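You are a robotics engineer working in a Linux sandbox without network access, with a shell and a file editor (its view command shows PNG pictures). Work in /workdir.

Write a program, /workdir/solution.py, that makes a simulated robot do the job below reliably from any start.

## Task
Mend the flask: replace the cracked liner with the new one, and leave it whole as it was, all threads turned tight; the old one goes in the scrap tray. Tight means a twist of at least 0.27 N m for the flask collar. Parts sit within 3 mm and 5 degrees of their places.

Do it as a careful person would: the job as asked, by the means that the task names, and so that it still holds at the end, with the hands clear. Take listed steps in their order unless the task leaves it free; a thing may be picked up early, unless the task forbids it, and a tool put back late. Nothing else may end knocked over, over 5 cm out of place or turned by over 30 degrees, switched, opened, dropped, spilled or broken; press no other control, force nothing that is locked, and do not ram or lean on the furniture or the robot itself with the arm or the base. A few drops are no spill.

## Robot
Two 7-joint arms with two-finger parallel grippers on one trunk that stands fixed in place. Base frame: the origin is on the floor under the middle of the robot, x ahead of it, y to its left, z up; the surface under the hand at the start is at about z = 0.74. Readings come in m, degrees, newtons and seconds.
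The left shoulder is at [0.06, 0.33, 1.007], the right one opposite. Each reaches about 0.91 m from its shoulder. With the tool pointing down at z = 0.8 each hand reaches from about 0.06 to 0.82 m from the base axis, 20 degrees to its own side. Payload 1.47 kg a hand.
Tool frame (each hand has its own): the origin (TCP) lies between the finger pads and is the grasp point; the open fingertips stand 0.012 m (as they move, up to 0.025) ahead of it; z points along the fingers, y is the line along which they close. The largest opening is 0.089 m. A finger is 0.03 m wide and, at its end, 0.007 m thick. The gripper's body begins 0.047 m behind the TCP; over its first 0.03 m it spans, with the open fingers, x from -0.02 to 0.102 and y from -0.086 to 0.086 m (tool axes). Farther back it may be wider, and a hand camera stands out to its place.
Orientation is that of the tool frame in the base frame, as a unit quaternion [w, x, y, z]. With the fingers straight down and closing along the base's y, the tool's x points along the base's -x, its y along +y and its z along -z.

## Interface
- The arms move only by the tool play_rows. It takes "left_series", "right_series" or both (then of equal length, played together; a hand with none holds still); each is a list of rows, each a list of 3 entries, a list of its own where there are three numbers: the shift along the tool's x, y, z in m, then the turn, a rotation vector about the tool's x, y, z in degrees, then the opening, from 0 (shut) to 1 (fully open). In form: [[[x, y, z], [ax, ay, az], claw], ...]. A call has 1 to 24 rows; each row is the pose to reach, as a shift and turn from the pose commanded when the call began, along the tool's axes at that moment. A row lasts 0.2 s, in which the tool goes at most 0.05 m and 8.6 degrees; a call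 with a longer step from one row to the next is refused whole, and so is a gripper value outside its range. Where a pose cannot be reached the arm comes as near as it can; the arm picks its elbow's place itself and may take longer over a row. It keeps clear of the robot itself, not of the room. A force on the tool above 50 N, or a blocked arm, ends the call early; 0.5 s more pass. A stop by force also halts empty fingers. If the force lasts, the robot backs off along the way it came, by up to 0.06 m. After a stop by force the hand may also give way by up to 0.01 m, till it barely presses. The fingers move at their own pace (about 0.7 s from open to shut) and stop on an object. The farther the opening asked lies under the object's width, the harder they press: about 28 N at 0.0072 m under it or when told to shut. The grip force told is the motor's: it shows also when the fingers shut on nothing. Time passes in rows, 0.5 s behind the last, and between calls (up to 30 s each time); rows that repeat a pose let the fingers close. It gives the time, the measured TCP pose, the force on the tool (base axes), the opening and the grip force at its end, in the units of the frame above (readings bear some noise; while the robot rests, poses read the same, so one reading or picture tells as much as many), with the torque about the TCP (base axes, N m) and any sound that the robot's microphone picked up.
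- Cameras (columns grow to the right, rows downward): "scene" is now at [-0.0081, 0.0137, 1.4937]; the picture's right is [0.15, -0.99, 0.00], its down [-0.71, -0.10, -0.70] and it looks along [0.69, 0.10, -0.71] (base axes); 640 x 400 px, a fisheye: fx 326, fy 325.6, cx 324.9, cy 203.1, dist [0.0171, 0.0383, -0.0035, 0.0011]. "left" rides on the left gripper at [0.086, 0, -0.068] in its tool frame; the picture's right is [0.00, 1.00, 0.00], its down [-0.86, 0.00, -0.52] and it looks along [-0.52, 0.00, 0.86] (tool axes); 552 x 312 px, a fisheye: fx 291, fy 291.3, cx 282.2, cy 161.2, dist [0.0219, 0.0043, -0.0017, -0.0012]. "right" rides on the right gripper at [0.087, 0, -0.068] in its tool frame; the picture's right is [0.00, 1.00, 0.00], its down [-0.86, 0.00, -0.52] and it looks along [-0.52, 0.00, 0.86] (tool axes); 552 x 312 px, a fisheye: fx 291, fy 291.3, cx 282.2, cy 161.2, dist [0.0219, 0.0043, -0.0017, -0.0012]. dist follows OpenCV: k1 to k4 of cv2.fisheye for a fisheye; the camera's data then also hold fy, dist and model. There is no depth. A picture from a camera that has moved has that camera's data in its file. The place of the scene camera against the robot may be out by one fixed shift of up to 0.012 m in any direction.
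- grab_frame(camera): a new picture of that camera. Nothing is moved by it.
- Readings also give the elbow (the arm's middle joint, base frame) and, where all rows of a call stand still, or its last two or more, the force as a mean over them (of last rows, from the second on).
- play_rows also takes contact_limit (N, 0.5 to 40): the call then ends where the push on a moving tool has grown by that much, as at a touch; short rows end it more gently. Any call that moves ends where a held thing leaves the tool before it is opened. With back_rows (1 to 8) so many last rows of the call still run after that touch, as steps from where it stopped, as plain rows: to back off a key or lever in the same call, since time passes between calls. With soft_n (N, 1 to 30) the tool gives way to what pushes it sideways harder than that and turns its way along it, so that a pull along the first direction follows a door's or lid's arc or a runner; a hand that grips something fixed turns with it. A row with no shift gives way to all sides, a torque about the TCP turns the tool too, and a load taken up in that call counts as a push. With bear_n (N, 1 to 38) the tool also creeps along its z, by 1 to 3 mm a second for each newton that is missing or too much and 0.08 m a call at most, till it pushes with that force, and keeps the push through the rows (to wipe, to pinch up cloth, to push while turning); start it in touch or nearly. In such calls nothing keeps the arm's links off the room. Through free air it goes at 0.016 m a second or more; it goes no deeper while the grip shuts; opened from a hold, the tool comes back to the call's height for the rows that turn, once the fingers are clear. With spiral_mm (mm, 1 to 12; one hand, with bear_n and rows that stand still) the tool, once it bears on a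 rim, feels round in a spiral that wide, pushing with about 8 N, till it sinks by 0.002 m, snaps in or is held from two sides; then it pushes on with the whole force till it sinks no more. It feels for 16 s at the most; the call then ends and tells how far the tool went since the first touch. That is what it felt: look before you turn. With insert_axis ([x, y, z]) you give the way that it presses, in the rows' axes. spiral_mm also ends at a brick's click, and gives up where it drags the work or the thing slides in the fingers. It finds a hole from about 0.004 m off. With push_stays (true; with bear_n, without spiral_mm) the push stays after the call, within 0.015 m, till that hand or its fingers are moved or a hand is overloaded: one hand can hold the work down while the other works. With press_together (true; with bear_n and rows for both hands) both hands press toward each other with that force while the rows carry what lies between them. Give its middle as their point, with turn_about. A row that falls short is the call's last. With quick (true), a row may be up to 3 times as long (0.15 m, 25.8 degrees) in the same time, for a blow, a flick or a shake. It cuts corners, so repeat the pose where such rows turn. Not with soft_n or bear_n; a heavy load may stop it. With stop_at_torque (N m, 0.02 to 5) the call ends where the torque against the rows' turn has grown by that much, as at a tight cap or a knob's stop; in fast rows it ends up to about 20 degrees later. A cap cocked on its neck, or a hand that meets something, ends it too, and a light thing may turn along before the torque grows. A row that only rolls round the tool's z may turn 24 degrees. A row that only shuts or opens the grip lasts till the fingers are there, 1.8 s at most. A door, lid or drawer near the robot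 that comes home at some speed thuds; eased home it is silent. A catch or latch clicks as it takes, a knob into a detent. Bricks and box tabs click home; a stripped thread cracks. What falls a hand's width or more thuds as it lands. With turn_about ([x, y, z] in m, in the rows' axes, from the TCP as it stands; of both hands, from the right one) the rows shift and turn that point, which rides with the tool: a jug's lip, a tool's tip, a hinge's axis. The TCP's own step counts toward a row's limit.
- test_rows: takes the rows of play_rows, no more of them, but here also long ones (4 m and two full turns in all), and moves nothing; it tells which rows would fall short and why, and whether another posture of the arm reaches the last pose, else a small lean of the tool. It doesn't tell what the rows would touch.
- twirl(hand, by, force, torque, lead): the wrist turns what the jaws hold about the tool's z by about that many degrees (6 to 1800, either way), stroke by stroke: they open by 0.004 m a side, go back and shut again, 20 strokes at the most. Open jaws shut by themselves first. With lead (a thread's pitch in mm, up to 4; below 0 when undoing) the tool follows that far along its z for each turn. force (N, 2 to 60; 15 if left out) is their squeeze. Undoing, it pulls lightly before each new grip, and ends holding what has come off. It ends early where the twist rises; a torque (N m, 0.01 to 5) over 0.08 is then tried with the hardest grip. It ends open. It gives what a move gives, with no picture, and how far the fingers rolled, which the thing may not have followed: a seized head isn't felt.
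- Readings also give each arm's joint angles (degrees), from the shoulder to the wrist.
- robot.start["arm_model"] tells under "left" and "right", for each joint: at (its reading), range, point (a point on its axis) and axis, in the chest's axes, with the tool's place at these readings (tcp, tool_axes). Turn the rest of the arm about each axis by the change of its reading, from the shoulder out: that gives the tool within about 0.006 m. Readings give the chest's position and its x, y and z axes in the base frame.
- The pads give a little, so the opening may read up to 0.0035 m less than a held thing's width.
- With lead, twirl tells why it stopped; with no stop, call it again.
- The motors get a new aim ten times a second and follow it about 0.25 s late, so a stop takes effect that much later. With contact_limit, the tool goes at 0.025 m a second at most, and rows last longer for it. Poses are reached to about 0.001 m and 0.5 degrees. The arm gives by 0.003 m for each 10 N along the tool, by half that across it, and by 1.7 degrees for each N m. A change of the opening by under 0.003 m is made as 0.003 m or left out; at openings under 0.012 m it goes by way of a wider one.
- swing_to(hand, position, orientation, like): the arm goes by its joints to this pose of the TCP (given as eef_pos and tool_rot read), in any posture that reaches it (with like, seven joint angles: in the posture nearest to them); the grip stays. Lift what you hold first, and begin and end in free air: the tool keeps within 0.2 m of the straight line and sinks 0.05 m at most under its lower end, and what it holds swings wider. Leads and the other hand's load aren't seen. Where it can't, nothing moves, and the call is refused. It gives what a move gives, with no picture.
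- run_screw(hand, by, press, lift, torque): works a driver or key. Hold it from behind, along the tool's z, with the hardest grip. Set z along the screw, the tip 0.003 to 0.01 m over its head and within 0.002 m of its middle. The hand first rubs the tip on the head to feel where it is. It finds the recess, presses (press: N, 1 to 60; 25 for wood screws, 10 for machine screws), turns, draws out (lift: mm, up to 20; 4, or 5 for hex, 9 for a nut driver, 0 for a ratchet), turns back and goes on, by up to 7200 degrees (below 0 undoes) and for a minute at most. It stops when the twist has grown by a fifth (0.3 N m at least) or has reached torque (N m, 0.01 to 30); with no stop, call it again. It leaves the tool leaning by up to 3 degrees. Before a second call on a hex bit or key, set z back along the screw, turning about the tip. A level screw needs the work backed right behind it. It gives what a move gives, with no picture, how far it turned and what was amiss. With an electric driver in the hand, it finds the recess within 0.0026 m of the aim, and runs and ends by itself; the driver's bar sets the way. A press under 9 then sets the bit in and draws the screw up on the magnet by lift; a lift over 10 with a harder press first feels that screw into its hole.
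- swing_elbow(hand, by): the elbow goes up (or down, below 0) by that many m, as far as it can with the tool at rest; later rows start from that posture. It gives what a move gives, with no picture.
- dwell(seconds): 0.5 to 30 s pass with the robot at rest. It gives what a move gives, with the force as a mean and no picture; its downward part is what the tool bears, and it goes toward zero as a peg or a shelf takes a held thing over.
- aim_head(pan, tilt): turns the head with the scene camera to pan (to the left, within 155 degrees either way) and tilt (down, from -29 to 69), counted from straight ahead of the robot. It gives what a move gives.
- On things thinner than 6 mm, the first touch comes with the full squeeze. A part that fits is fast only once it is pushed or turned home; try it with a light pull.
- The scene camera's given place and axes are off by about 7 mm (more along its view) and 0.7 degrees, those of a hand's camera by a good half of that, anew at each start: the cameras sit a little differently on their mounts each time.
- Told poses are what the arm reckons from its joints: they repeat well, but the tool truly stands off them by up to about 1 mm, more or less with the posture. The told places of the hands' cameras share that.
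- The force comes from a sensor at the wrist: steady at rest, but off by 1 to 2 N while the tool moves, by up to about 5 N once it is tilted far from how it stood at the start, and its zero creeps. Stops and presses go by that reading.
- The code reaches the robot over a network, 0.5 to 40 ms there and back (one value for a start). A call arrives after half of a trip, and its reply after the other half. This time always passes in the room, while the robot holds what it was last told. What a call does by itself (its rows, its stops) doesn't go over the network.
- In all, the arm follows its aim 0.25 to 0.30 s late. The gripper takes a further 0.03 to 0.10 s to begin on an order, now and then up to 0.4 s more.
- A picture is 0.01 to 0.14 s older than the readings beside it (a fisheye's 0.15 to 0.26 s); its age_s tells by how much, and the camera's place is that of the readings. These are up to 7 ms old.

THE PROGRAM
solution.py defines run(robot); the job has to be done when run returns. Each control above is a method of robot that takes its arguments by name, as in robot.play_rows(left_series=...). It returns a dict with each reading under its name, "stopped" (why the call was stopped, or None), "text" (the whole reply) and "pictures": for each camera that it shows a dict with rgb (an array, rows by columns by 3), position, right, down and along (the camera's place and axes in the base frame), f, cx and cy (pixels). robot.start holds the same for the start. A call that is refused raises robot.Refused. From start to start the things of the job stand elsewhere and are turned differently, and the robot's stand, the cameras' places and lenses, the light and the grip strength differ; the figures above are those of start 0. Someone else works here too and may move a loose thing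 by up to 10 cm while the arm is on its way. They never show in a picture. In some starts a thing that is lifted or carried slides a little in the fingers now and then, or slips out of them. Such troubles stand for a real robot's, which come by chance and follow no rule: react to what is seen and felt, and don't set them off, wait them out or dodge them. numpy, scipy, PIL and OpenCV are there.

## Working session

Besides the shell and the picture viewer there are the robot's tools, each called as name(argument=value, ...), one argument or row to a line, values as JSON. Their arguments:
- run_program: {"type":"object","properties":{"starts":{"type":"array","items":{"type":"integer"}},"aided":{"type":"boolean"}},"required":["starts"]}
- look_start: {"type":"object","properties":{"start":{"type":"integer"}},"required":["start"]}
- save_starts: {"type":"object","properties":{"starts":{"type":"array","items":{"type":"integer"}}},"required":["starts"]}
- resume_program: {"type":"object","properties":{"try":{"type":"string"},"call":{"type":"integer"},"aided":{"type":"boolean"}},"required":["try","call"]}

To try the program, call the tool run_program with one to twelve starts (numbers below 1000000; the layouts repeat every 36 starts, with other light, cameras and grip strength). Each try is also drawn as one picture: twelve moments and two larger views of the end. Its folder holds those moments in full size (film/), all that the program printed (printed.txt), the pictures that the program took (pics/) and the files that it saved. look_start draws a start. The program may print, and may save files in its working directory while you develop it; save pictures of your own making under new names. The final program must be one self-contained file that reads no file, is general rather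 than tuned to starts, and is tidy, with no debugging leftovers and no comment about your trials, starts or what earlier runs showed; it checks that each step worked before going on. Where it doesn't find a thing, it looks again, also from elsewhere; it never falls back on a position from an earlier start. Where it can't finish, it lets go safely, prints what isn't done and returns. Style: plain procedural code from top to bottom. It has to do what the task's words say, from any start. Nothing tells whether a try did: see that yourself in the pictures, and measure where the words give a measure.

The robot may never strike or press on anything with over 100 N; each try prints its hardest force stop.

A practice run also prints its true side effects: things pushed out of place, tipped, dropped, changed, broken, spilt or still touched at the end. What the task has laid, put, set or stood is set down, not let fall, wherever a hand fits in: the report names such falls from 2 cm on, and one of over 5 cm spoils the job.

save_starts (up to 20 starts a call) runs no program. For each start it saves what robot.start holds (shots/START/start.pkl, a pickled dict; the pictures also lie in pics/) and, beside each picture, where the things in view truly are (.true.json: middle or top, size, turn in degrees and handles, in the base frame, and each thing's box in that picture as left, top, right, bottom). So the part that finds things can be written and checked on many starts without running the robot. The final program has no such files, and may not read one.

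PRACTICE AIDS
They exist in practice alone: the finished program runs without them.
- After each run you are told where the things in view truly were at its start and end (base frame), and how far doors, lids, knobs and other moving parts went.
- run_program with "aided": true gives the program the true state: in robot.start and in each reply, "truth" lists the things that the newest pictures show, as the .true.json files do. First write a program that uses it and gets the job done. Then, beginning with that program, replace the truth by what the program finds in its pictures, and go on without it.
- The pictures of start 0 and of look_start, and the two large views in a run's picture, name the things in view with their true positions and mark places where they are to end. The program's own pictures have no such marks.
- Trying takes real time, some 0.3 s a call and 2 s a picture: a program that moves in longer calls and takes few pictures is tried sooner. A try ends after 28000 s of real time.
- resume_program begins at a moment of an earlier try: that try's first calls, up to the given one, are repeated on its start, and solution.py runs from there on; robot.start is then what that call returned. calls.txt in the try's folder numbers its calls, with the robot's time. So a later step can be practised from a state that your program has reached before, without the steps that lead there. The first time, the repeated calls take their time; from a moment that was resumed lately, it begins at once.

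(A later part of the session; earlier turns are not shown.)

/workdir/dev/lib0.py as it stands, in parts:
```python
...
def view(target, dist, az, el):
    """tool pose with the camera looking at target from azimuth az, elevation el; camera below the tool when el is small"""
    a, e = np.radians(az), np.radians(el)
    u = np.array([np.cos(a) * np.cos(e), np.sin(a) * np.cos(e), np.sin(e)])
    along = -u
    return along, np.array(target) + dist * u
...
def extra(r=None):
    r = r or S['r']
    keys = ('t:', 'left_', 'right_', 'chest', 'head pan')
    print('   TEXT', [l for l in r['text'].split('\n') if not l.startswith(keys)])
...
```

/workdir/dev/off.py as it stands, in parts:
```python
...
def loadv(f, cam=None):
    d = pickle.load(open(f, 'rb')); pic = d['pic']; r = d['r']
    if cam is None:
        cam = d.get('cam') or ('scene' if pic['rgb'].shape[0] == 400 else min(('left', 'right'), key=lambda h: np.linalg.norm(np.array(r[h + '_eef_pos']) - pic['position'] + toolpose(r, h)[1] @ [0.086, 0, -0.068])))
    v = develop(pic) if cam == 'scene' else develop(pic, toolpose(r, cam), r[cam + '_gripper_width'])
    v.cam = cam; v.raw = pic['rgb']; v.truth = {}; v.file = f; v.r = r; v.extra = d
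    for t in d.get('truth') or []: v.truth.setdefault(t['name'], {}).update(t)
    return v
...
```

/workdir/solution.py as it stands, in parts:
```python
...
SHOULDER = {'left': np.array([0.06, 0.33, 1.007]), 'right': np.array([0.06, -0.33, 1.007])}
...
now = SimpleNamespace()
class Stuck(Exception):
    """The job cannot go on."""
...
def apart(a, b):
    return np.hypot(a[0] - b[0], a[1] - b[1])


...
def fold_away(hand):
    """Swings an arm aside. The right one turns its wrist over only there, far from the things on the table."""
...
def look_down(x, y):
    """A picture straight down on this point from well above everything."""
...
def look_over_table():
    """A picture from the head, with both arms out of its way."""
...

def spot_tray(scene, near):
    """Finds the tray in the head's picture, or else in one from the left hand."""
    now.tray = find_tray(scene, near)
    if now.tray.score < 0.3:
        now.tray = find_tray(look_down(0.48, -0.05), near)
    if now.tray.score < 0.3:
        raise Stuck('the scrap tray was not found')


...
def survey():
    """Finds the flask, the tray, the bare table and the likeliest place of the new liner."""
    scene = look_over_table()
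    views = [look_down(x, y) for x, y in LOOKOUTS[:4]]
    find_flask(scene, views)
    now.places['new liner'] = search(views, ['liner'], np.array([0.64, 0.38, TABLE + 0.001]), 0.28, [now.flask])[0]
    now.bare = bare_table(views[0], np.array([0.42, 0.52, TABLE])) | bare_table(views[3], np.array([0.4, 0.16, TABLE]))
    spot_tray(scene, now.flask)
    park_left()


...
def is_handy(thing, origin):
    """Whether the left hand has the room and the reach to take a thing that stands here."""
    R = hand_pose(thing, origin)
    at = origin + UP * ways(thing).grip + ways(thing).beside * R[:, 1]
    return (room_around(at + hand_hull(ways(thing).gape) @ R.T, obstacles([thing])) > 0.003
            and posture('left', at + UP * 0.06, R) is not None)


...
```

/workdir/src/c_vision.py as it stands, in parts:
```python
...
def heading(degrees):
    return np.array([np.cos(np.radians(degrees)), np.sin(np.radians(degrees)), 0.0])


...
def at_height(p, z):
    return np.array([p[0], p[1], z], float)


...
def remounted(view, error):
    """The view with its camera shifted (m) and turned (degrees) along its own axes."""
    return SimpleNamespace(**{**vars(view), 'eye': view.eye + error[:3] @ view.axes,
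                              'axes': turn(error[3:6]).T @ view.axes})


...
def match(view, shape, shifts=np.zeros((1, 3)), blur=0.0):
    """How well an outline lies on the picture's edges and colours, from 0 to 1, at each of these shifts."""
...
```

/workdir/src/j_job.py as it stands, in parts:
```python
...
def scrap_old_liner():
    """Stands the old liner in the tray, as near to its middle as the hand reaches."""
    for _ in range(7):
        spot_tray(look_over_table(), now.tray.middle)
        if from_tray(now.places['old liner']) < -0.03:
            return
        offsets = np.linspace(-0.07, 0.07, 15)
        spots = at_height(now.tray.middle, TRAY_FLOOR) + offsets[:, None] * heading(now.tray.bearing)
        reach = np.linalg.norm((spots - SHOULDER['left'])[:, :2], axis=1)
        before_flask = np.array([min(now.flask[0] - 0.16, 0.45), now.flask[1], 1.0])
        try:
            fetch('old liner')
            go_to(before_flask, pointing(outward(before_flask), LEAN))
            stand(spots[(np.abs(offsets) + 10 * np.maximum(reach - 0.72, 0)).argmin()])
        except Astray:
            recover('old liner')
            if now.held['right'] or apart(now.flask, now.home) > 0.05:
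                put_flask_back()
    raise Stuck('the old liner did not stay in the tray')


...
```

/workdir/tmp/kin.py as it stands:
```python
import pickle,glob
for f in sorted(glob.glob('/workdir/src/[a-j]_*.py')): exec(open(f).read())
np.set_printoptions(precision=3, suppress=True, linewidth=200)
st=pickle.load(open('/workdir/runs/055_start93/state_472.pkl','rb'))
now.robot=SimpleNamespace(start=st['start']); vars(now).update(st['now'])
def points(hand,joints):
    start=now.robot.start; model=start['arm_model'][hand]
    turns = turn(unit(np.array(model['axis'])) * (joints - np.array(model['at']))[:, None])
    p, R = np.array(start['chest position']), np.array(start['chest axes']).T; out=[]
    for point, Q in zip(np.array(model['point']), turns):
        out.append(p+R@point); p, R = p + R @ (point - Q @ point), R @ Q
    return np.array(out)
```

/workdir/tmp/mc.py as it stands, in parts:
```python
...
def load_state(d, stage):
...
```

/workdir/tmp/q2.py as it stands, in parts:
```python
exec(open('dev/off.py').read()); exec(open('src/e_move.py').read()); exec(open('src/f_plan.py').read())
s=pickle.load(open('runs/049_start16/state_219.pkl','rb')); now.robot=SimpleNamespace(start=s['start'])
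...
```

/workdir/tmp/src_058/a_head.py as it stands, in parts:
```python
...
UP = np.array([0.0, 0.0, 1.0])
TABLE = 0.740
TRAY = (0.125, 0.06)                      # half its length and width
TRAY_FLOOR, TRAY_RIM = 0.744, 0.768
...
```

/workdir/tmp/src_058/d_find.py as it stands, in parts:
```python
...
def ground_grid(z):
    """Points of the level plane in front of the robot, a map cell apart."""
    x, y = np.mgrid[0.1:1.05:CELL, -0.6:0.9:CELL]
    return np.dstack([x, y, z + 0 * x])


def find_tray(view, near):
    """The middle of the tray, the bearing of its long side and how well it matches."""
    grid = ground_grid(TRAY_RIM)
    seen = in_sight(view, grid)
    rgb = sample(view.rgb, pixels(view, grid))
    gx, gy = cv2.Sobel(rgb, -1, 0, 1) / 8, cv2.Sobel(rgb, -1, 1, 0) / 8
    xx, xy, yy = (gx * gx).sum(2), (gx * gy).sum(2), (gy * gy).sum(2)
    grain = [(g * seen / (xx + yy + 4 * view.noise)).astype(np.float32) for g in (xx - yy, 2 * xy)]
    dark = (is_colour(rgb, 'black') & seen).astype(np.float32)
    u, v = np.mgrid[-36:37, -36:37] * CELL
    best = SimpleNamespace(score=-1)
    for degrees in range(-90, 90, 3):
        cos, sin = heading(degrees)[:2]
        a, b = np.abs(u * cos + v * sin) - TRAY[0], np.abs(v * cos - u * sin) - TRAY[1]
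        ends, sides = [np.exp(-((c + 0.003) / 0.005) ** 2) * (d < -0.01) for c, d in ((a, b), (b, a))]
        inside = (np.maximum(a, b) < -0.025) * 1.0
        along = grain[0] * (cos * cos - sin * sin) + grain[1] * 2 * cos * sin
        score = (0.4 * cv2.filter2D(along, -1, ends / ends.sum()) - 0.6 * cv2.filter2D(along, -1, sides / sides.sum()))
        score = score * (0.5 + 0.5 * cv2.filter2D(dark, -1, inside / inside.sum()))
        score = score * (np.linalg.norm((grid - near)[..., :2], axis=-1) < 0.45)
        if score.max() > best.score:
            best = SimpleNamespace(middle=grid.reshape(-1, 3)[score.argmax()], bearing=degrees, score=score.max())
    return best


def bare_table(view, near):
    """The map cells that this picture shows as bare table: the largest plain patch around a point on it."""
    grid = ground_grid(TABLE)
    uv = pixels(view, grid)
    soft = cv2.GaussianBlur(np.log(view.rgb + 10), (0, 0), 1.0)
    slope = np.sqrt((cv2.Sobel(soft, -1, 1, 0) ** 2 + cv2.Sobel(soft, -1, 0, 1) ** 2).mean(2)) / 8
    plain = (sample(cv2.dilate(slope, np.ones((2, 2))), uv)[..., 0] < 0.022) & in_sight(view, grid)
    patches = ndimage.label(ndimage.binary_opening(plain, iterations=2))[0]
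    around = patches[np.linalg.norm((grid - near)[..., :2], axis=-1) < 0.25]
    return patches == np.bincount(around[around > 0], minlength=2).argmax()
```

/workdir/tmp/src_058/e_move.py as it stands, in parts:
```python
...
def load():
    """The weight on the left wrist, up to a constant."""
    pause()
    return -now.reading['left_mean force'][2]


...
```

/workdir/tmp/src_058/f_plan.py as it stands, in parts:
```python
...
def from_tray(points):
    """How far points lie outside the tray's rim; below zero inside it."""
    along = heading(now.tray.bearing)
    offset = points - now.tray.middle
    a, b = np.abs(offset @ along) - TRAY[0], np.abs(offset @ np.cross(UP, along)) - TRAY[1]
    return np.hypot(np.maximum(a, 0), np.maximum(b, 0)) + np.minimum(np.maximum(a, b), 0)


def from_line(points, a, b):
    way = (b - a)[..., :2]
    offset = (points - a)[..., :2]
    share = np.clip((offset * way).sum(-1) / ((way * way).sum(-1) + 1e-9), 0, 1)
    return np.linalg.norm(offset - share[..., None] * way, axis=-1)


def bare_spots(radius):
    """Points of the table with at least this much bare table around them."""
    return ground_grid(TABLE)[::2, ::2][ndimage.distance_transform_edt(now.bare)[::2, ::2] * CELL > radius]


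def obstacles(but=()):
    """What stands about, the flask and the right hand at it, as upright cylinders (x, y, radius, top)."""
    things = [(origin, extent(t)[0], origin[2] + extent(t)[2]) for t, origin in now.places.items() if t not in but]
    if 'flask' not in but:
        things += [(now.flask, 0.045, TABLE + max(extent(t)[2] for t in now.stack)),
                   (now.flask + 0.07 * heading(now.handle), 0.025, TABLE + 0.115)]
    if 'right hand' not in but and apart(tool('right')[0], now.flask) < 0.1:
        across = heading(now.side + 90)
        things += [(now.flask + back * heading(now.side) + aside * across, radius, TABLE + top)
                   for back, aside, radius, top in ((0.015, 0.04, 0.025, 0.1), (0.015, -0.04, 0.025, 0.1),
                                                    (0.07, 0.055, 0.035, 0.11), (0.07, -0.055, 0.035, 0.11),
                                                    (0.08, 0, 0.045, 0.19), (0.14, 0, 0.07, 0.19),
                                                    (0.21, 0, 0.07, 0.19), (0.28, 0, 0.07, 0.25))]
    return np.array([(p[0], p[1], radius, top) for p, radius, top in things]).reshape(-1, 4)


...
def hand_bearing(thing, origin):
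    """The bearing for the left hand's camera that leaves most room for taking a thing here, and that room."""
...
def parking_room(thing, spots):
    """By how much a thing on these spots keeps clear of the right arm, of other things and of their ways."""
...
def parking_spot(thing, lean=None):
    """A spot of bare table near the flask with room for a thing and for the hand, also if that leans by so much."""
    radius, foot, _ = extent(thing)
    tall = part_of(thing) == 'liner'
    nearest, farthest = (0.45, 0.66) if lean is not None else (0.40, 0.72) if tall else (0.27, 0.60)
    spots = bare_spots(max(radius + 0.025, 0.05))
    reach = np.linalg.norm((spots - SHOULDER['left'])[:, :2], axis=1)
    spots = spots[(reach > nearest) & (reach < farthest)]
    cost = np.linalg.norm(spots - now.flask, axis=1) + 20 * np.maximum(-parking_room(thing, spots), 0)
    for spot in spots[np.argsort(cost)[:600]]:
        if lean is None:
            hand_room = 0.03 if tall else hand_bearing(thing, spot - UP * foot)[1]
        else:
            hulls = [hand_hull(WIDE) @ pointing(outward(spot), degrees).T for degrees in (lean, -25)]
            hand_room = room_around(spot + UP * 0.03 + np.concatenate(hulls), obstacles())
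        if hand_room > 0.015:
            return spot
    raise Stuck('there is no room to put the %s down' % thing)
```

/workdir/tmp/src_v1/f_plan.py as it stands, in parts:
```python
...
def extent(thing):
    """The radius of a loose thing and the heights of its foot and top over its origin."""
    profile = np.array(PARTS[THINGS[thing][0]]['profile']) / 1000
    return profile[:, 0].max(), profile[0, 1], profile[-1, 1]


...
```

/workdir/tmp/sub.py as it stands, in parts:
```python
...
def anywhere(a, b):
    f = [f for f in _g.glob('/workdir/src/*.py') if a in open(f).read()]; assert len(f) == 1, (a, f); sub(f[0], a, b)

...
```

```bash
cd /workdir && nproc && cat tmp/mc.py | head -50 && cat > tmp/t4.py <<'E'
exec(open('/workdir/dev/off.py').read())
import os
data=[]
for d in sorted(glob.glob('/workdir/runs/0[45][0-9]_start*')):
    fs=sorted(glob.glob(d+'/v*.pkl'))
    if len(fs)<40 or not os.path.exists(d+'/v001.pkl'): continue
    info=[]; 
    for f in fs[:5]+fs[-12:]:
        x=pickle.load(open(f,'rb')); t=[t for t in x.get('truth') or [] if t['name']=='scrap tray']
        info.append((f,x['cam'],x['who'][:4],t))
    data.append((d,info))
pickle.dump(data,open('/workdir/tmp/traydata.pkl','wb'))
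print(len(data),[d[-12:] for d,_ in data])
for i in data[-1][1]: print(i[0][-8:],i[1],i[2],str(i[3])[:200])
E
python3 tmp/t4.py
```

```text
2
exec(open('/workdir/tmp/kin.py').read().split("st=pickle")[0])
import sys, collections, time
from multiprocessing import Pool
def load_state(d, stage):
    for f in glob.glob(d+'/state_*.pkl'):
        st=pickle.load(open(f,'rb'))
        if st['stage']==stage: break
    else: return False
    now.robot=SimpleNamespace(start=st['start']); vars(now).update(st['now'])
    def q(R): x,y,z,w=Rotation.from_matrix(R).as_quat(); return [w,x,y,z]
    now.reading={'left_joint angles':[0]*7}
    for h in ('left','right'): now.reading.update({h+'_eef_pos':now.aim[h][0],h+'_tool_rot':q(now.aim[h][1]),h+'_gripper_width':0.08})
    return True
ST=dict(zip(range(5,15),('cup','stopper','collar','seal','old liner','new liner','seal','collar','stopper','cup')))
def one(seed):
    r=np.random.default_rng(seed); d=r.choice(sorted(glob.glob('/workdir/runs/05[04]_start*'))); stage=int(r.integers(5,15)); thing=ST[stage]
    if not load_state(d,stage): return None
    now.stack=[t for t in now.stack if t!=thing]
    end=now.places.pop(thing,None)
    if end is None: end=parking_spot(thing)
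    for _ in range(100):
        spot=at_height(now.flask+r.random()*(end-now.flask)+r.normal(0,0.08,3),TABLE)
        poses=resting_poses(thing,spot); k=2 if part_of(thing) not in('liner','seal') else 1
        o,a=poses[r.integers(k)] if r.random()<0.4 else poses[r.integers(k,len(poses))]
        rims=np.concatenate([circle(x,h,0.015)[0] for x,h in profile(thing).T])@frame(a,np.array([.1,.9,.2])).T+o
        cyl=obstacles(); cyl=cyl[:len(now.places)+2]
        if spot[0]>0.25 and spot[0]<0.8 and spot[1]<0.8 and room_around(rims,cyl)>0: break
    f=SimpleNamespace(origin=o,axis=a,middle=o+a*mid_height(thing)); origin=f.middle-UP*mid_height(thing)
    def can(): return (a[2]>0.985 and is_handy(thing,origin)) or best_grip(thing,f,*ARGS) is not None
    res='ok'
    if not can():
        pl=now.places; now.places={}
        if can(): res='neighbour'
        else:
            now.places=pl; rp=now.reading['right_eef_pos']; now.reading['right_eef_pos']=np.array([.6,-.4,1.1])
            if can(): res='right arm'
            else:
                fl=now.flask; now.flask=np.array([2,2,TABLE])
                if can(): res='flask'
                else:
                    now.places={}; res='several' if can() else 'reach'
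                now.flask=fl
    return thing,res,np.round(spot[:2],2),round(a[2],2),round(wrap(bearing(a)-outward(spot))),round(apart(spot,now.flask),2)
ARGS=[[]]
if __name__=='__main__':
    t=time.time(); R=[x for x in Pool(2).map(one,range(int(sys.argv[1]))) if x]
    for th in ('cup','stopper','collar','seal','old liner','new liner'): print(th,dict(collections.Counter(x[1] for x in R if x[0]==th)))
    for x in R:
        if x[1] in sys.argv[2:]: print(x)
    print(time.time()-t)
56 ['/045_start13', '/045_start20', '/045_start21', '/045_start22', '/045_start23', '/045_start24', '/045_start25', '/048_start14', '/048_start16', 's/048_start3', '/050_start62', '/050_start63', '/050_start64', '/050_start65', '/050_start66', '/050_start67', '/050_start68', '/050_start69', '/050_start70', '/050_start71', '/050_start72', '/050_start87', '/054_start73', '/054_start74', '/054_start75', '/054_start76', '/054_start77', '/054_start78', '/054_start79', '/054_start80', '/054_start81', '/054_start82', '/054_start83', '/054_start87', '/055_start88', '/055_start90', '/055_start91', '/055_start92', '/055_start93', '/055_start94', '/055_start95', '/055_start97', '/055_start98', '/055_start99', '058_start100', '058_start101', '058_start102', '058_start103', '058_start104', '058_start105', '058_start106', '058_start107', '058_start108', '058_start109', '058_start110', '058_start111']
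v001.pkl scene ['look', 'look_over_table', 'survey'] [{'name': 'scrap tray', 'top': [0.577, -0.194, 0.744], 'size': [0.112, 0.242], 'yaw': -97.0}, {'name': 'scrap tray', 'centre': [0.577, -0.194, 0.755], 'size': [0.12, 0.25, 0.03], 'yaw': -97.0, 'tilt':
v002.pkl left ['look', 'look_down', 'survey'] [{'name': 'scrap tray', 'top': [0.577, -0.194, 0.744], 'size': [0.112, 0.242], 'yaw': -97.0}, {'name': 'scrap tray', 'centre': [0.577, -0.194, 0.755], 'size': [0.12, 0.25, 0.03], 'yaw': -97.0, 'tilt':
v003.pkl left ['look', 'look_down', 'survey'] [{'name': 'scrap tray', 'top': [0.577, -0.194, 0.744], 'size': [0.112, 0.242], 'yaw': -97.0}, {'name': 'scrap tray', 'centre': [0.577, -0.194, 0.755], 'size': [0.12, 0.25, 0.03], 'yaw': -97.0, 'tilt':
v004.pkl left ['look', 'look_down', 'survey'] [{'name': 'scrap tray', 'top': [0.577, -0.194, 0.744], 'size': [0.112, 0.242], 'yaw': -97.0}, {'name': 'scrap tray', 'centre': [0.577, -0.194, 0.755], 'size': [0.12, 0.25, 0.03], 'yaw': -97.0, 'tilt':
v005.pkl left ['look', 'look_down', 'survey'] [{'name': 'scrap tray', 'top': [0.577, -0.194, 0.744], 'size': [0.112, 0.242], 'yaw': -97.0}, {'name': 'scrap tray', 'centre': [0.577, -0.194, 0.755], 'size': [0.12, 0.25, 0.03], 'yaw': -97.0, 'tilt':
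v048.pkl left ['look', 'look_at_top', 'see_top', 'insert'] [{'name': 'scrap tray', 'top': [0.577, -0.194, 0.744], 'size': [0.112, 0.242], 'yaw': -97.0}, {'name': 'scrap tray', 'centre': [0.577, -0.194, 0.755], 'size': [0.12, 0.25, 0.03], 'yaw': -97.0, 'tilt':
v049.pkl left ['look', 'see_standing', 'locate', 'fetch'] [{'name': 'scrap tray', 'top': [0.577, -0.194, 0.744], 'size': [0.112, 0.242], 'yaw': -97.0}, {'name': 'scrap tray', 'centre': [0.577, -0.194, 0.755], 'size': [0.12, 0.25, 0.03], 'yaw': -97.0, 'tilt':
v050.pkl left ['look', 'see_standing', 'locate', 'fetch'] [{'name': 'scrap tray', 'top': [0.577, -0.194, 0.744], 'size': [0.112, 0.242], 'yaw': -97.0}, {'name': 'scrap tray', 'centre': [0.577, -0.194, 0.755], 'size': [0.12, 0.25, 0.03], 'yaw': -97.0, 'tilt':
v051.pkl left ['look', 'see_held', 'insert'] [{'name': 'scrap tray', 'top': [0.577, -0.194, 0.744], 'size': [0.112, 0.242], 'yaw': -97.0}, {'name': 'scrap tray', 'centre': [0.577, -0.194, 0.755], 'size': [0.12, 0.25, 0.03], 'yaw': -97.0, 'tilt':
v052.pkl scene ['look', 'look_over_table', 'put_flask_back'] [{'name': 'scrap tray', 'top': [0.577, -0.194, 0.744], 'size': [0.112, 0.242], 'yaw': -97.0}, {'name': 'scrap tray', 'centre': [0.577, -0.194, 0.755], 'size': [0.12, 0.25, 0.03], 'yaw': -97.0, 'tilt':
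v053.pkl left ['look', 'look_down', 'put_flask_back'] [{'name': 'scrap tray', 'top': [0.577, -0.194, 0.744], 'size': [0.112, 0.242], 'yaw': -97.0}, {'name': 'scrap tray', 'centre': [0.577, -0.194, 0.755], 'size': [0.12, 0.25, 0.03], 'yaw': -97.0, 'tilt':
v054.pkl left ['look', 'look_down', 'put_flask_back'] [{'name': 'scrap tray', 'top': [0.577, -0.194, 0.744], 'size': [0.112, 0.242], 'yaw': -97.0}, {'name': 'scrap tray', 'centre': [0.577, -0.194, 0.755], 'size': [0.12, 0.25, 0.03], 'yaw': -97.0, 'tilt':
v055.pkl scene ['look', 'look_over_table', 'scrap_old_liner'] [{'name': 'scrap tray', 'top': [0.577, -0.194, 0.744], 'size': [0.112, 0.242], 'yaw': -97.0}, {'name': 'scrap tray', 'centre': [0.577, -0.194, 0.755], 'size': [0.12, 0.25, 0.03], 'yaw': -97.0, 'tilt':
v056.pkl left ['look', 'see_standing', 'locate', 'fetch'] [{'name': 'scrap tray', 'top': [0.577, -0.194, 0.744], 'size': [0.112, 0.242], 'yaw': -97.0}, {'name': 'scrap tray', 'centre': [0.577, -0.194, 0.755], 'size': [0.12, 0.25, 0.03], 'yaw': -97.0, 'tilt':
v057.pkl left ['look', 'see_standing', 'locate', 'fetch'] [{'name': 'scrap tray', 'top': [0.577, -0.194, 0.744], 'size': [0.112, 0.242], 'yaw': -97.0}, {'name': 'scrap tray', 'centre': [0.577, -0.194, 0.755], 'size': [0.12, 0.25, 0.03], 'yaw': -97.0, 'tilt':
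v058.pkl left ['look', 'see_standing', 'stand'] [{'name': 'scrap tray', 'top': [0.577, -0.194, 0.744], 'size': [0.112, 0.242], 'yaw': -97.0}, {'name': 'scrap tray', 'centre': [0.577, -0.194, 0.755], 'size': [0.12, 0.25, 0.03], 'yaw': -97.0, 'tilt':
v059.pkl scene ['look', 'look_over_table', 'scrap_old_liner'] [{'name': 'scrap tray', 'top': [0.577, -0.194, 0.744], 'size': [0.112, 0.242], 'yaw': -97.0}, {'name': 'scrap tray', 'centre': [0.577, -0.194, 0.755], 'size': [0.12, 0.25, 0.03], 'yaw': -97.0, 'tilt':
```

```bash
cd /workdir && cat > tmp/t5.py <<'E'
exec(open('/workdir/dev/off.py').read())
from multiprocessing import Pool
data=pickle.load(open('/workdir/tmp/traydata.pkl','rb'))
def err(t,T):
    c=np.array(T.get('top') or T['centre']); a=heading(T['yaw']+90); d=t.middle-c
    return [1000*d@a,1000*d@np.cross(UP,a),(t.bearing-T['yaw'])%180-90,t.score]
def load(f):
    v=loadv(f)
    if v.cam=='left': v=remounted(v,v.extra['state']['mount']['left'])
    return v
def one(x):
    d,info=x; out={}
    last=[i for i in info[5:] if i[1]=='scene' and 'scrap_old_liner' in i[2]]
    pb=[i for i in info[5:] if i[1]=='left' and 'put_flask_back' in i[2] and 'look_down' in i[2]]
    st=[i for i in info[-3:] if i[2][:3]==['look','see_standing','stand']]
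    kinds={'scene0':info[0],'left4':info[4],'left3':info[3]}
    if len(last)>1: kinds['scene_in']=last[-1]
    if pb: kinds['leftcal']=pb[-1]
    for k,i in kinds.items():
        if i[3]: out[k]=err(find_tray(load(i[0]),np.array([0.55,-0.05,0.74])),i[3][0])
    return d[-12:],out
if __name__=='__main__':
    R=Pool(2).map(one,data)
    for k in ('scene0','left4','left3','scene_in','leftcal'):
        E=np.array([o[k] for _,o in R if k in o]); print(k,len(E),'median',np.median(abs(E),0),'p90',np.percentile(abs(E),90,axis=0),'min score',E[:,3].min())
        print('   ',[(d[-6:],np.round(o[k],2).tolist()) for d,o in R if k in o and max(abs(o[k][0]),abs(o[k][1]))>22][:10])
E
time python3 tmp/t5.py
```

```text
scene0 56 median [8.9573 4.6594 1.     0.6486] p90 [15.9175 15.7242  1.      0.7504] min score 0.4543246753972103
    [('tart72', [-32.82, 21.16, 1.0, 0.56]), ('tart94', [33.32, -5.26, 0.0, 0.57])]
left4 56 median [4.6989 6.67   1.     0.5699] p90 [413.4793 115.6172  74.       0.7803] min score 0.3216240807960962
    [('tart21', [-474.68, -35.2, -74.0, 0.52]), ('tart24', [-22.02, 22.17, -1.0, 0.47]), ('tart64', [-23.35, -7.13, 0.0, 0.44]), ('tart67', [-464.33, 197.87, 86.0, 0.4]), ('tart72', [-13.46, 27.57, 1.0, 0.43]), ('tart73', [-414.52, 309.69, 80.0, 0.45]), ('tart74', [1.0, 30.79, 3.0, 0.46]), ('tart77', [-392.13, 311.25, 73.0, 0.42]), ('tart93', [-469.46, -38.91, -74.0, 0.45]), ('tart97', [0.51, 26.47, 0.0, 0.64])]
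left3 56 median [5.0468 5.6274 1.     0.4933] p90 [ 44.7994 403.4413  14.5      0.7609] min score 0.2667677613174376
    [('tart25', [44.8, 446.44, -42.0, 0.29]), ('tart16', [-15.31, 417.94, 17.0, 0.3]), ('tart62', [-102.79, 403.9, 13.0, 0.36]), ('tart71', [6.97, 30.21, -1.0, 0.53]), ('tart74', [8.73, 28.72, 0.0, 0.7]), ('tart81', [84.63, 408.19, 16.0, 0.27]), ('tart82', [277.86, 144.24, -81.0, 0.29]), ('tart90', [56.93, 455.46, 17.0, 0.37]), ('tart97', [44.8, 446.44, -39.0, 0.32]), ('tart98', [-102.42, 402.98, 10.0, 0.34])]
scene_in 32 median [9.1608 4.4379 1.     0.5664] p90 [15.9926 14.1094  2.      0.6649] min score 0.40391710110784906
    [('tart72', [-28.85, 21.65, 1.0, 0.53])]
leftcal 9 median [10.0473 21.2566  1.      0.4869] p90 [27.9142 24.6884  1.2     0.6581] min score 0.3134632718107069
    [('art100', [-29.91, 24.44, 0.0, 0.4]), ('art102', [-27.41, 23.53, 1.0, 0.43]), ('art109', [-22.65, 21.26, -1.0, 0.31]), ('art110', [-4.93, 24.1, 0.0, 0.49]), ('art111', [-4.16, 25.68, 1.0, 0.68])]
real	2m8.943s
user	3m49.747s
sys	0m1.890s
```

```bash
cd /workdir && python3 - <<'E'
def sub(f,a,b):
    s=open('src/'+f).read(); assert s.count(a)==1,(f,a,s.count(a)); open('src/'+f,'w').write(s.replace(a,b))
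sub('d_find.py','''def find_tray(view, near):
    """The middle of the tray, the bearing of its long side and how well it matches."""
    grid = ground_grid(TRAY_RIM)
''','''def guess_tray(view, near, radius):
    """The rough middle of the tray, the bearing of its long side and how well it matches. The robot's own stand,
    which is as dark, is left out."""
    grid = ground_grid(TRAY_RIM)
    allowed = (np.linalg.norm((grid - near)[..., :2], axis=-1) < radius) & (grid[..., 0] > 0.3)
''')
sub('d_find.py','''        score = score * (0.5 + 0.5 * cv2.filter2D(dark, -1, inside / inside.sum()))
        score = score * (np.linalg.norm((grid - near)[..., :2], axis=-1) < 0.45)
''','''        score = score * (0.5 + 0.5 * cv2.filter2D(dark, -1, inside / inside.sum())) * allowed
''')
sub('d_find.py','''def bare_table(view, near):''','''def tray_outline(middle, degrees, eye):
    """The edges of the tray that show against the table: the far walls' rims and the near walls' feet."""
    points, tangents = [], []
    for wall in range(4):
        out, along = heading(degrees + 90 * wall), heading(degrees + 90 * wall + 90)
        centre = middle + TRAY[wall % 2] * out
        z = TABLE if out @ (eye - centre) > 0 else TRAY_RIM
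        points.append(at_height(centre, z) + np.linspace(-0.8, 0.8, 25)[:, None] * TRAY[1 - wall % 2] * along)
        tangents.append(np.tile(along, (25, 1)))
    return np.concatenate(points), np.concatenate(tangents), []


def find_tray(view, near, radius):
    """The tray within radius of near, with its outline set on the picture's edges."""
    tray = guess_tray(view, near, radius)
    shifts = np.mgrid[-20:21, -20:21, :1].reshape(3, -1).T * 0.002
    bearings = tray.bearing + np.arange(-3, 4)
    scores = np.array([match(view, tray_outline(tray.middle, degrees, view.eye), shifts, 0.8) for degrees in bearings])
    turned, shifted = np.unravel_index(scores.argmax(), scores.shape)
    tray.middle, tray.bearing = tray.middle + shifts[shifted], bearings[turned]
    return tray


def bare_table(view, near):''')
E
sed -i 's/find_tray(load(i\[0\]),np.array(\[0.55,-0.05,0.74\]))/find_tray(load(i[0]),np.array(i[3][0].get("top") or i[3][0]["centre"])+([0.03,0.2,0] if k=="scene0" else [0.03,0.03,0]),0.45 if k=="scene0" else 0.2)/; s/>22/>16/' tmp/t5.py; time python3 tmp/t5.py
```

```text
scene0 56 median [8.4779 5.9769 1.     0.6486] p90 [15.9145 16.829   1.5     0.7504] min score 0.4543246753972103
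    [('tart13', [-11.13, 19.93, 1.0, 0.75]), ('tart21', [1.63, 16.07, 0.0, 0.61]), ('tart23', [3.28, -17.59, 0.0, 0.63]), ('tart65', [16.14, -2.16, 1.0, 0.53]), ('tart71', [17.32, 21.66, -1.0, 0.53]), ('tart72', [-30.59, 19.42, 0.0, 0.56]), ('tart74', [-4.03, 19.72, 0.0, 0.48]), ('tart81', [-6.31, -23.35, 0.0, 0.59]), ('tart92', [18.0, 13.0, 0.0, 0.67]), ('tart94', [31.74, -13.36, 2.0, 0.57])]
left4 56 median [3.6398 5.4109 0.     0.5699] p90 [11.3376 15.5911  2.      0.7803] min score 0.29261802910855045
    [('tart20', [20.0, -9.0, -1.0, 0.37]), ('tart21', [-73.7, 75.62, -78.0, 0.3]), ('tart83', [7.71, -19.64, 0.0, 0.66]), ('tart90', [7.28, 18.25, 0.0, 0.73]), ('tart93', [-69.29, 67.52, -79.0, 0.29]), ('tart95', [2.18, -21.43, 0.0, 0.56])]
left3 56 median [3.2422 7.0555 0.5    0.4933] p90 [10.4938 20.0212  2.      0.7609] min score 0.2210882256776004
    [('tart64', [-10.55, -26.01, -1.0, 0.48]), ('tart69', [8.56, 22.27, -1.0, 0.38]), ('tart71', [-0.07, 17.46, -1.0, 0.53]), ('tart87', [-21.86, -6.03, 0.0, 0.75]), ('tart81', [-6.03, -21.37, -2.0, 0.22]), ('tart82', [61.74, 51.29, -90.0, 0.25]), ('tart83', [5.24, -18.26, 1.0, 0.46]), ('tart87', [-20.93, -8.7, 0.0, 0.72]), ('tart90', [41.48, 34.2, 0.0, 0.33]), ('tart95', [-7.44, -18.67, -2.0, 0.58])]
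scene_in 32 median [9.9419 6.9878 1.     0.5664] p90 [16.0172 13.8246  2.      0.6649] min score 0.40391710110784906
    [('tart65', [16.03, -0.16, 2.0, 0.56]), ('tart71', [18.66, 0.82, 0.0, 0.49]), ('tart72', [-30.59, 19.42, -2.0, 0.53]), ('tart81', [-6.31, -23.35, -1.0, 0.57]), ('tart92', [18.0, 13.0, 1.0, 0.42])]
leftcal 9 median [2.455  5.3576 0.     0.4869] p90 [5.854  8.7428 1.2    0.6581] min score 0.3134632718107069
    []
real	2m21.594s
user	4m6.509s
sys	0m15.904s
```

```bash
cd /workdir && md5sum solution.py && python3 - <<'E'
def sub(f,a,b):
    s=open('src/'+f).read(); assert s.count(a)==1,(f,a,s.count(a)); open('src/'+f,'w').write(s.replace(a,b))
sub('f_plan.py','''def spot_tray(scene, near):
    """Finds the tray in the head's picture, or else in one from the left hand."""
    now.tray = find_tray(scene, near)
    if now.tray.score < 0.3:
        now.tray = find_tray(look_down(0.48, -0.05), near)
    if now.tray.score < 0.3:
        raise Stuck('the scrap tray was not found')
''','''def spot_tray(view, near, radius):
    """Finds the tray in this picture, or else in a further one from the left hand or from the head."""
    for next_view in (lambda: view, lambda: look_down(0.48, -0.05), look_over_table):
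        now.tray = find_tray(next_view(), near, radius)
        if now.tray.score > 0.35:
            return
    raise Stuck('the scrap tray was not found')
''')
sub('f_plan.py',"    spot_tray(scene, now.flask)\n","    spot_tray(scene, now.flask, 0.45)\n")
sub('j_job.py','''        spot_tray(look_over_table(), now.tray.middle)
        if from_tray(now.places['old liner']) < -0.03:
            return
''','''        x, y, _ = now.tray.middle
        spot_tray(look_down(min(x, 0.64) - 0.03, max(y, -0.05)), now.tray.middle, 0.2)
        if from_tray(now.places['old liner']) < -0.02:
            fold_away('left')
            return
''')
sub('f_plan.py','''def obstacles(but=()):''','''def from_edge(points):
    """How far points lie from the table's near and left edges."""
    table = bare_spots(0)
    return np.minimum(points[:, 0] - table[:, 0].min(), table[:, 1].max() - points[:, 1])


def obstacles(but=()):''')
sub('f_plan.py','''    """A spot of bare table near the flask with room for a thing and for the hand, also if that leans by so much."""
''','''    """A spot of bare table near the flask, and well away from the table's edge, with room for a thing and for the
    hand, also if that leans by so much."""
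''')
sub('f_plan.py','''    for spot in spots[np.argsort(cost)[:600]]:
''','''    cost += EDGE_K * np.maximum(0.25 - from_edge(spots), 0)
    for spot in spots[np.argsort(cost)[:600]]:
''')
E
head -12 tmp/kin.py | cut -c1-200
cat > tmp/t6.py <<'E'
exec(open('/workdir/tmp/mc.py').read().split("ST=dict")[0])
def one(a):
    global EDGE_K
    d,EDGE_K=a
    if not load_state(d,5): return None
    out=[]
    for th in ('cup','stopper','collar','seal','old liner'):
        now.stack.remove(th)
        try: s=parking_spot(th)
        except Stuck: out.append([np.nan]*6); continue
        out.append([s[0],s[1],from_edge(s[None])[0],apart(s,now.flask),parking_room(th,s),apart(s,SHOULDER['left'])]); now.places[th]=s-UP*extent(th)[1]
    hr=min(hand_bearing(t,o)[1] for t,o in now.places.items() if 'liner' not in t)
    return np.array(out),hr,all(is_handy(t,o) for t,o in now.places.items()),bare_spots(0)[:,0].min(),bare_spots(0)[:,1].max()
if __name__=='__main__':
    ds=[d for d in sorted(glob.glob('/workdir/runs/05[0458]_start*'))]
    for k in (0,0.7,1.5):
        R=[(d,r) for d,r in zip(ds,Pool(2).map(one,[(d,k) for d in ds])) if r]
        A=np.array([r[0] for _,r in R])
        print('k',k,len(R),'nan',np.isnan(A[:,:,0]).sum(),'hand room min %.3f'%min(r[1] for _,r in R),'unhandy',sum(not r[2] for _,r in R),'front',np.percentile([r[3] for _,r in R],[0,50,100]),'left',np.percentile([r[4] for _,r in R],[0,50,100]))
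        print('  edge med',np.nanmedian(A[:,:,2],0),'n<0.13',(A[:,:,2]<0.13).sum(0)); print('  dist med',np.nanmedian(A[:,:,3],0),'max',np.nanmax(A[:,:,3],0)); print('  room min',np.nanmin(A[:,:,4],0),'n<-5mm',(A[:,:,4]<-0.005).sum(0),'reach max',np.nanmax(A[:,:,5],0))
E
time python3 tmp/t6.py
```

```text
298e78dbf31d16727be6449eda5ad1e0  solution.py
import pickle,glob
for f in sorted(glob.glob('/workdir/src/[a-j]_*.py')): exec(open(f).read())
np.set_printoptions(precision=3, suppress=True, linewidth=200)
st=pickle.load(open('/workdir/runs/055_start93/state_472.pkl','rb'))
now.robot=SimpleNamespace(start=st['start']); vars(now).update(st['now'])
def points(hand,joints):
    start=now.robot.start; model=start['arm_model'][hand]
    turns = turn(unit(np.array(model['axis'])) * (joints - np.array(model['at']))[:, None])
    p, R = np.array(start['chest position']), np.array(start['chest axes']).T; out=[]
    for point, Q in zip(np.array(model['point']), turns):
        out.append(p+R@point); p, R = p + R @ (point - Q @ point), R @ Q
    return np.array(out)Traceback (most recent call last):
  File "<stdin>", line 3, in <module>
  File "<stdin>", line 2, in sub
AssertionError: ('f_plan.py', 'def spot_tray(scene, near):\n    """Finds the tray in the head\'s picture, or else in one from the left hand."""\n    now.tray = find_tray(scene, near)\n    if now.tray.score < 0.3:\n        now.tray = find_tray(look_down(0.48, -0.05), near)\n    if now.tray.score < 0.3:\n        raise Stuck(\'the scrap tray was not found\')\n', 0)
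multiprocessing.pool.RemoteTraceback: 
"""
Traceback (most recent call last):
  File "/workdir/tmp/t6.py", line 11, in one
    out.append([s[0],s[1],from_edge(s[None])[0],apart(s,now.flask),parking_room(th,s),apart(s,SHOULDER['left'])]); now.places[th]=s-UP*extent(th)[1]
                          ^^^^^^^^^
NameError: name 'from_edge' is not defined. Did you mean: 'from_line'?
"""

The above exception was the direct cause of the following exception:

Traceback (most recent call last):
  File "/workdir/tmp/t6.py", line 17, in <module>
    R=[(d,r) for d,r in zip(ds,Pool(2).map(one,[(d,k) for d in ds])) if r]
                               ~~~~~~~~~~~^^^^^^^^^^^^^^^^^^^^^^^^^
NameError: name 'from_edge' is not defined

real	0m0.958s
user	0m0.838s
sys	0m0.154s
```

```bash
cd /workdir && ls -la --time-style=full-iso src | cut -c30-; diff -r tmp/src_058 src | grep -v '^---$' | cut -c1-150; ls -lt --time-style=full-iso tmp | head -8 | cut -c30-; ls runs | tail -3
```

```text
6 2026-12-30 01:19:08.575629160 +0000 .
6 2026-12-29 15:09:22.586417675 +0000 ..
3 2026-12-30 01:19:08.573218050 +0000 a_head.py
5 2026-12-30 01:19:08.574548640 +0000 b_parts.py
3 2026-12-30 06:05:20.947213267 +0000 c_vision.py
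2 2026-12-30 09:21:45.318089094 +0000 d_find.py
0 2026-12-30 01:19:08.575046840 +0000 e_move.py
8 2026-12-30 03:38:45.853469595 +0000 f_plan.py
6 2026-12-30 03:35:17.128528436 +0000 g_right.py
3 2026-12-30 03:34:38.617016312 +0000 h_left.py
6 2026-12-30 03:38:45.852488416 +0000 i_recover.py
0 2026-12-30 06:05:03.023331505 +0000 j_job.py
diff -r tmp/src_058/c_vision.py src/c_vision.py
48c48
< def develop(picture, tool=None, width=None):
> def develop(picture, pose=None, opening=None):
57c57
<         rgb=rgb, tensor=tensor, noise=noise, grain=grain, blur=0, tool=tool, width=width, floor=0,
>         rgb=rgb, tensor=tensor, noise=noise, grain=grain, blur=0, tool=pose, width=opening, floor=0,
111c111
< def finger_reach(width):
> def finger_reach(opening):
113c113
<     return np.interp(1000 * width, [0, 14, 25, 37, 55, 80, 89], [24.3, 25.2, 25.2, 24.3, 22, 15.4, 12]) / 1000
>     return np.interp(1000 * opening, [0, 14, 25, 37, 55, 80, 89], [24.3, 25.2, 25.2, 24.3, 22, 15.4, 12]) / 1000
117a118
>     red = red + 50 * (red > 245)          # in a glare it is brighter than the camera can tell
diff -r tmp/src_058/d_find.py src/d_find.py
155,156c155,157
< def find_tray(view, near):
<     """The middle of the tray, the bearing of its long side and how well it matches."""
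> def guess_tray(view, near, radius):
>     """The rough middle of the tray, the bearing of its long side and how well it matches. The robot's own stand,
>     which is as dark, is left out."""
157a159
>     allowed = (np.linalg.norm((grid - near)[..., :2], axis=-1) < radius) & (grid[..., 0] > 0.3)
173,174c175
<         score = score * (0.5 + 0.5 * cv2.filter2D(dark, -1, inside / inside.sum()))
<         score = score * (np.linalg.norm((grid - near)[..., :2], axis=-1) < 0.45)
>         score = score * (0.5 + 0.5 * cv2.filter2D(dark, -1, inside / inside.sum())) * allowed
177a179,201
> 
> 
> def tray_outline(middle, degrees, eye):
>     """The edges of the tray that show against the table: the far walls' rims and the near walls' feet."""
>     points, tangents = [], []
>     for wall in range(4):
>         out, along = heading(degrees + 90 * wall), heading(degrees + 90 * wall + 90)
>         centre = middle + TRAY[wall % 2] * out
>         z = TABLE if out @ (eye - centre) > 0 else TRAY_RIM
>         points.append(at_height(centre, z) + np.linspace(-0.8, 0.8, 25)[:, None] * TRAY[1 - wall % 2] * along)
>         tangents.append(np.tile(along, (25, 1)))
>     return np.concatenate(points), np.concatenate(tangents), []
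> 
> 
> def find_tray(view, near, radius):
>     """The tray within radius of near, with its outline set on the picture's edges."""
>     tray = guess_tray(view, near, radius)
>     shifts = np.mgrid[-20:21, -20:21, :1].reshape(3, -1).T * 0.002
>     bearings = tray.bearing + np.arange(-3, 4)
>     scores = np.array([match(view, tray_outline(tray.middle, degrees, view.eye), shifts, 0.8) for degrees in bearings])
>     turned, shifted = np.unravel_index(scores.argmax(), scores.shape)
>     tray.middle, tray.bearing = tray.middle + shifts[shifted], bearings[turned]
>     return tray
diff -r tmp/src_058/j_job.py src/j_job.py
176c176
<         except (Stuck, Astray, now.robot.Refused) as trouble:
>         except Exception as trouble:
181c181
<     if now.flask is not None and apart(tool('right')[0], now.flask) < 0.15:
>     if now.held['right']:
183a184
>     if now.side is not None and apart(tool('right')[0], now.flask) < 0.15:
194c195
<     now.flask, now.places = None, {}
>     now.flask, now.side, now.places = None, None, {}
205c206
<         except (Stuck, Astray, robot.Refused) as trouble:
>         except Exception as trouble:

454 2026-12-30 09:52:04.663227822 +0000 t6.py
484 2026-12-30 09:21:45.326473883 +0000 t5.py
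023 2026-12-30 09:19:00.645321997 +0000 traydata.pkl
609 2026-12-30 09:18:57.358098535 +0000 t4.py
226 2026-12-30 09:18:32.572876442 +0000 probe.py
641 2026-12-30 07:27:23.601222094 +0000 final_059.py
786 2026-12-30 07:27:23.473077221 +0000 t3.py
059_start122
059_start123
060_start120
```

```bash
cd /workdir && cat > tmp/ed.py <<'E'
import glob
def sub(a,b):
    hits=[(f,open(f).read()) for f in glob.glob('/workdir/src/*.py') if a in open(f).read()]
    assert len(hits)==1 and hits[0][1].count(a)==1,(a[:60],[h[0] for h in hits]); open(hits[0][0],'w').write(hits[0][1].replace(a,b))
E
python3 - <<'E'
exec(open('tmp/ed.py').read())
sub('''def spot_tray(scene, near):
    """Finds the tray in the head's picture, or else in one from the left hand."""
    now.tray = find_tray(scene, near)
    if now.tray.score < 0.3:
        now.tray = find_tray(look_down(0.48, -0.05), near)
    if now.tray.score < 0.3:
        raise Stuck('the scrap tray was not found')
''','''def spot_tray(view, near, radius):
    """Finds the tray in this picture, or else in a further one from the left hand or from the head."""
    for next_view in (lambda: view, lambda: look_down(0.48, -0.05), look_over_table):
        now.tray = find_tray(next_view(), near, radius)
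        if now.tray.score > 0.35:
            return
    raise Stuck('the scrap tray was not found')
''')
sub("    spot_tray(scene, now.flask)\n","    spot_tray(scene, now.flask, 0.45)\n")
sub('''        spot_tray(look_over_table(), now.tray.middle)
        if from_tray(now.places['old liner']) < -0.03:
            return
''','''        x, y, _ = now.tray.middle
        spot_tray(look_down(min(x, 0.64) - 0.03, max(y, -0.05)), now.tray.middle, 0.2)
        if from_tray(now.places['old liner']) < -0.02:
            fold_away('left')
            return
''')
sub('''def obstacles(but=()):''','''def from_edge(points):
    """How far points lie from the table's near and left edges."""
    table = bare_spots(0)
    return np.minimum(points[:, 0] - table[:, 0].min(), table[:, 1].max() - points[:, 1])


def obstacles(but=()):''')
sub('''    """A spot of bare table near the flask with room for a thing and for the hand, also if that leans by so much."""
''','''    """A spot of bare table near the flask, and well away from the table's edge, with room for a thing and for the
    hand, also if that leans by so much."""
''')
sub('''    for spot in spots[np.argsort(cost)[:600]]:
''','''    cost += EDGE_K * np.maximum(0.25 - from_edge(spots), 0)
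    for spot in spots[np.argsort(cost)[:600]]:
''')
E
time python3 tmp/t6.py
```

```text
k 0 47 nan 0 hand room min 0.015 unhandy 0 front [0.188 0.244 0.3  ] left [0.64  0.736 0.856]
  edge med [0.136 0.184 0.136 0.176 0.168] n<0.13 [23 13 23 15 15]
  dist med [0.19  0.192 0.3   0.365 0.459] max [0.199 0.381 0.437 0.463 0.601]
  room min [-0.008 -0.002 -0.    -0.008 -0.04 ] n<-5mm [2 0 0 7 4] reach max [0.525 0.598 0.58  0.596 0.7  ]
k 0.7 47 nan 0 hand room min 0.016 unhandy 0 front [0.188 0.244 0.3  ] left [0.64  0.736 0.856]
  edge med [0.24  0.176 0.136 0.176 0.184] n<0.13 [ 3 11 21 14 10]
  dist med [0.192 0.193 0.298 0.282 0.452] max [0.417 0.334 0.483 0.475 0.583]
  room min [-0.002 -0.008 -0.009 -0.014 -0.058] n<-5mm [0 2 1 9 6] reach max [0.598 0.598 0.462 0.596 0.714]
k 1.5 47 nan 0 hand room min 0.015 unhandy 0 front [0.188 0.244 0.3  ] left [0.64  0.736 0.856]
  edge med [0.264 0.192 0.16  0.176 0.192] n<0.13 [ 3  4 16 14 13]
  dist med [0.192 0.241 0.298 0.29  0.481] max [0.426 0.477 0.505 0.485 0.593]
  room min [-0.002 -0.006 -0.    -0.021 -0.058] n<-5mm [0 1 0 7 6] reach max [0.598 0.598 0.499 0.596 0.714]
real	0m19.035s
user	0m28.498s
sys	0m3.196s
```

```bash
cd /workdir && cat > tmp/t7.py <<'E'
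exec(open('/workdir/tmp/mc.py').read().split("ST=dict")[0])
def one(a):
    global EDGE_K
    d,ks=a
    if not load_state(d,5): return None
    out=[]
    for th,EDGE_K in zip(('cup','stopper','collar','seal','old liner'),ks):
        now.stack.remove(th); s=parking_spot(th); room=parking_room(th,s)
        out.append([s[0],s[1],from_edge(s[None])[0],apart(s,now.flask),room,apart(s,SHOULDER['left'])])
        if th=='old liner':
            det=dict(home=from_line(s,now.flask,now.home),arm=from_line(s,now.flask,now.flask+heading(now.side)),**{t:apart(s,o) for t,o in now.places.items()},l1=from_line(s,now.flask,now.places['new liner']),l2=from_line(now.places['new liner'],now.flask,s))
        now.places[th]=s-UP*extent(th)[1]
    hr=min(hand_bearing(t,o)[1] for t,o in now.places.items() if 'liner' not in t)
    return np.array(out),hr,all(is_handy(t,o) for t,o in now.places.items()),{k:round(float(v),3) for k,v in det.items()}
if __name__=='__main__':
    ds=[d for d in sorted(glob.glob('/workdir/runs/0[45][03458]_start*'))]
    for k in ([0]*5,[1]*5,[1,1,0,0,0],[1,1,0,0,1]):
        R=[(d,r) for d,r in zip(ds,Pool(2).map(one,[(d,k) for d in ds])) if r]
        A=np.array([r[0] for _,r in R])
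        print('k',k,len(R),'hand room min %.3f'%min(r[1] for _,r in R),'unhandy',sum(not r[2] for _,r in R),'edge med',np.nanmedian(A[:,:,2],0),'n<0.13',(A[:,:,2]<0.13).sum(0),'room min',np.nanmin(A[:,:,4],0))
        for d,r in R:
            if r[0][4,4]<-0.015: print('    ',d[-8:],r[3])
E
time python3 tmp/t7.py 2>&1 | tail -40
```

```text
multiprocessing.pool.RemoteTraceback: 
"""
Traceback (most recent call last):
  File "/workdir/tmp/t7.py", line 8, in one
    now.stack.remove(th); s=parking_spot(th); room=parking_room(th,s)
    ~~~~~~~~~~~~~~~~^^^^
ValueError: list.remove(x): x not in list
"""

The above exception was the direct cause of the following exception:

Traceback (most recent call last):
  File "/workdir/tmp/t7.py", line 18, in <module>
    R=[(d,r) for d,r in zip(ds,Pool(2).map(one,[(d,k) for d in ds])) if r]
                               ~~~~~~~~~~~^^^^^^^^^^^^^^^^^^^^^^^^^
ValueError: list.remove(x): x not in list
real	0m6.574s
user	0m10.055s
sys	0m1.105s
```

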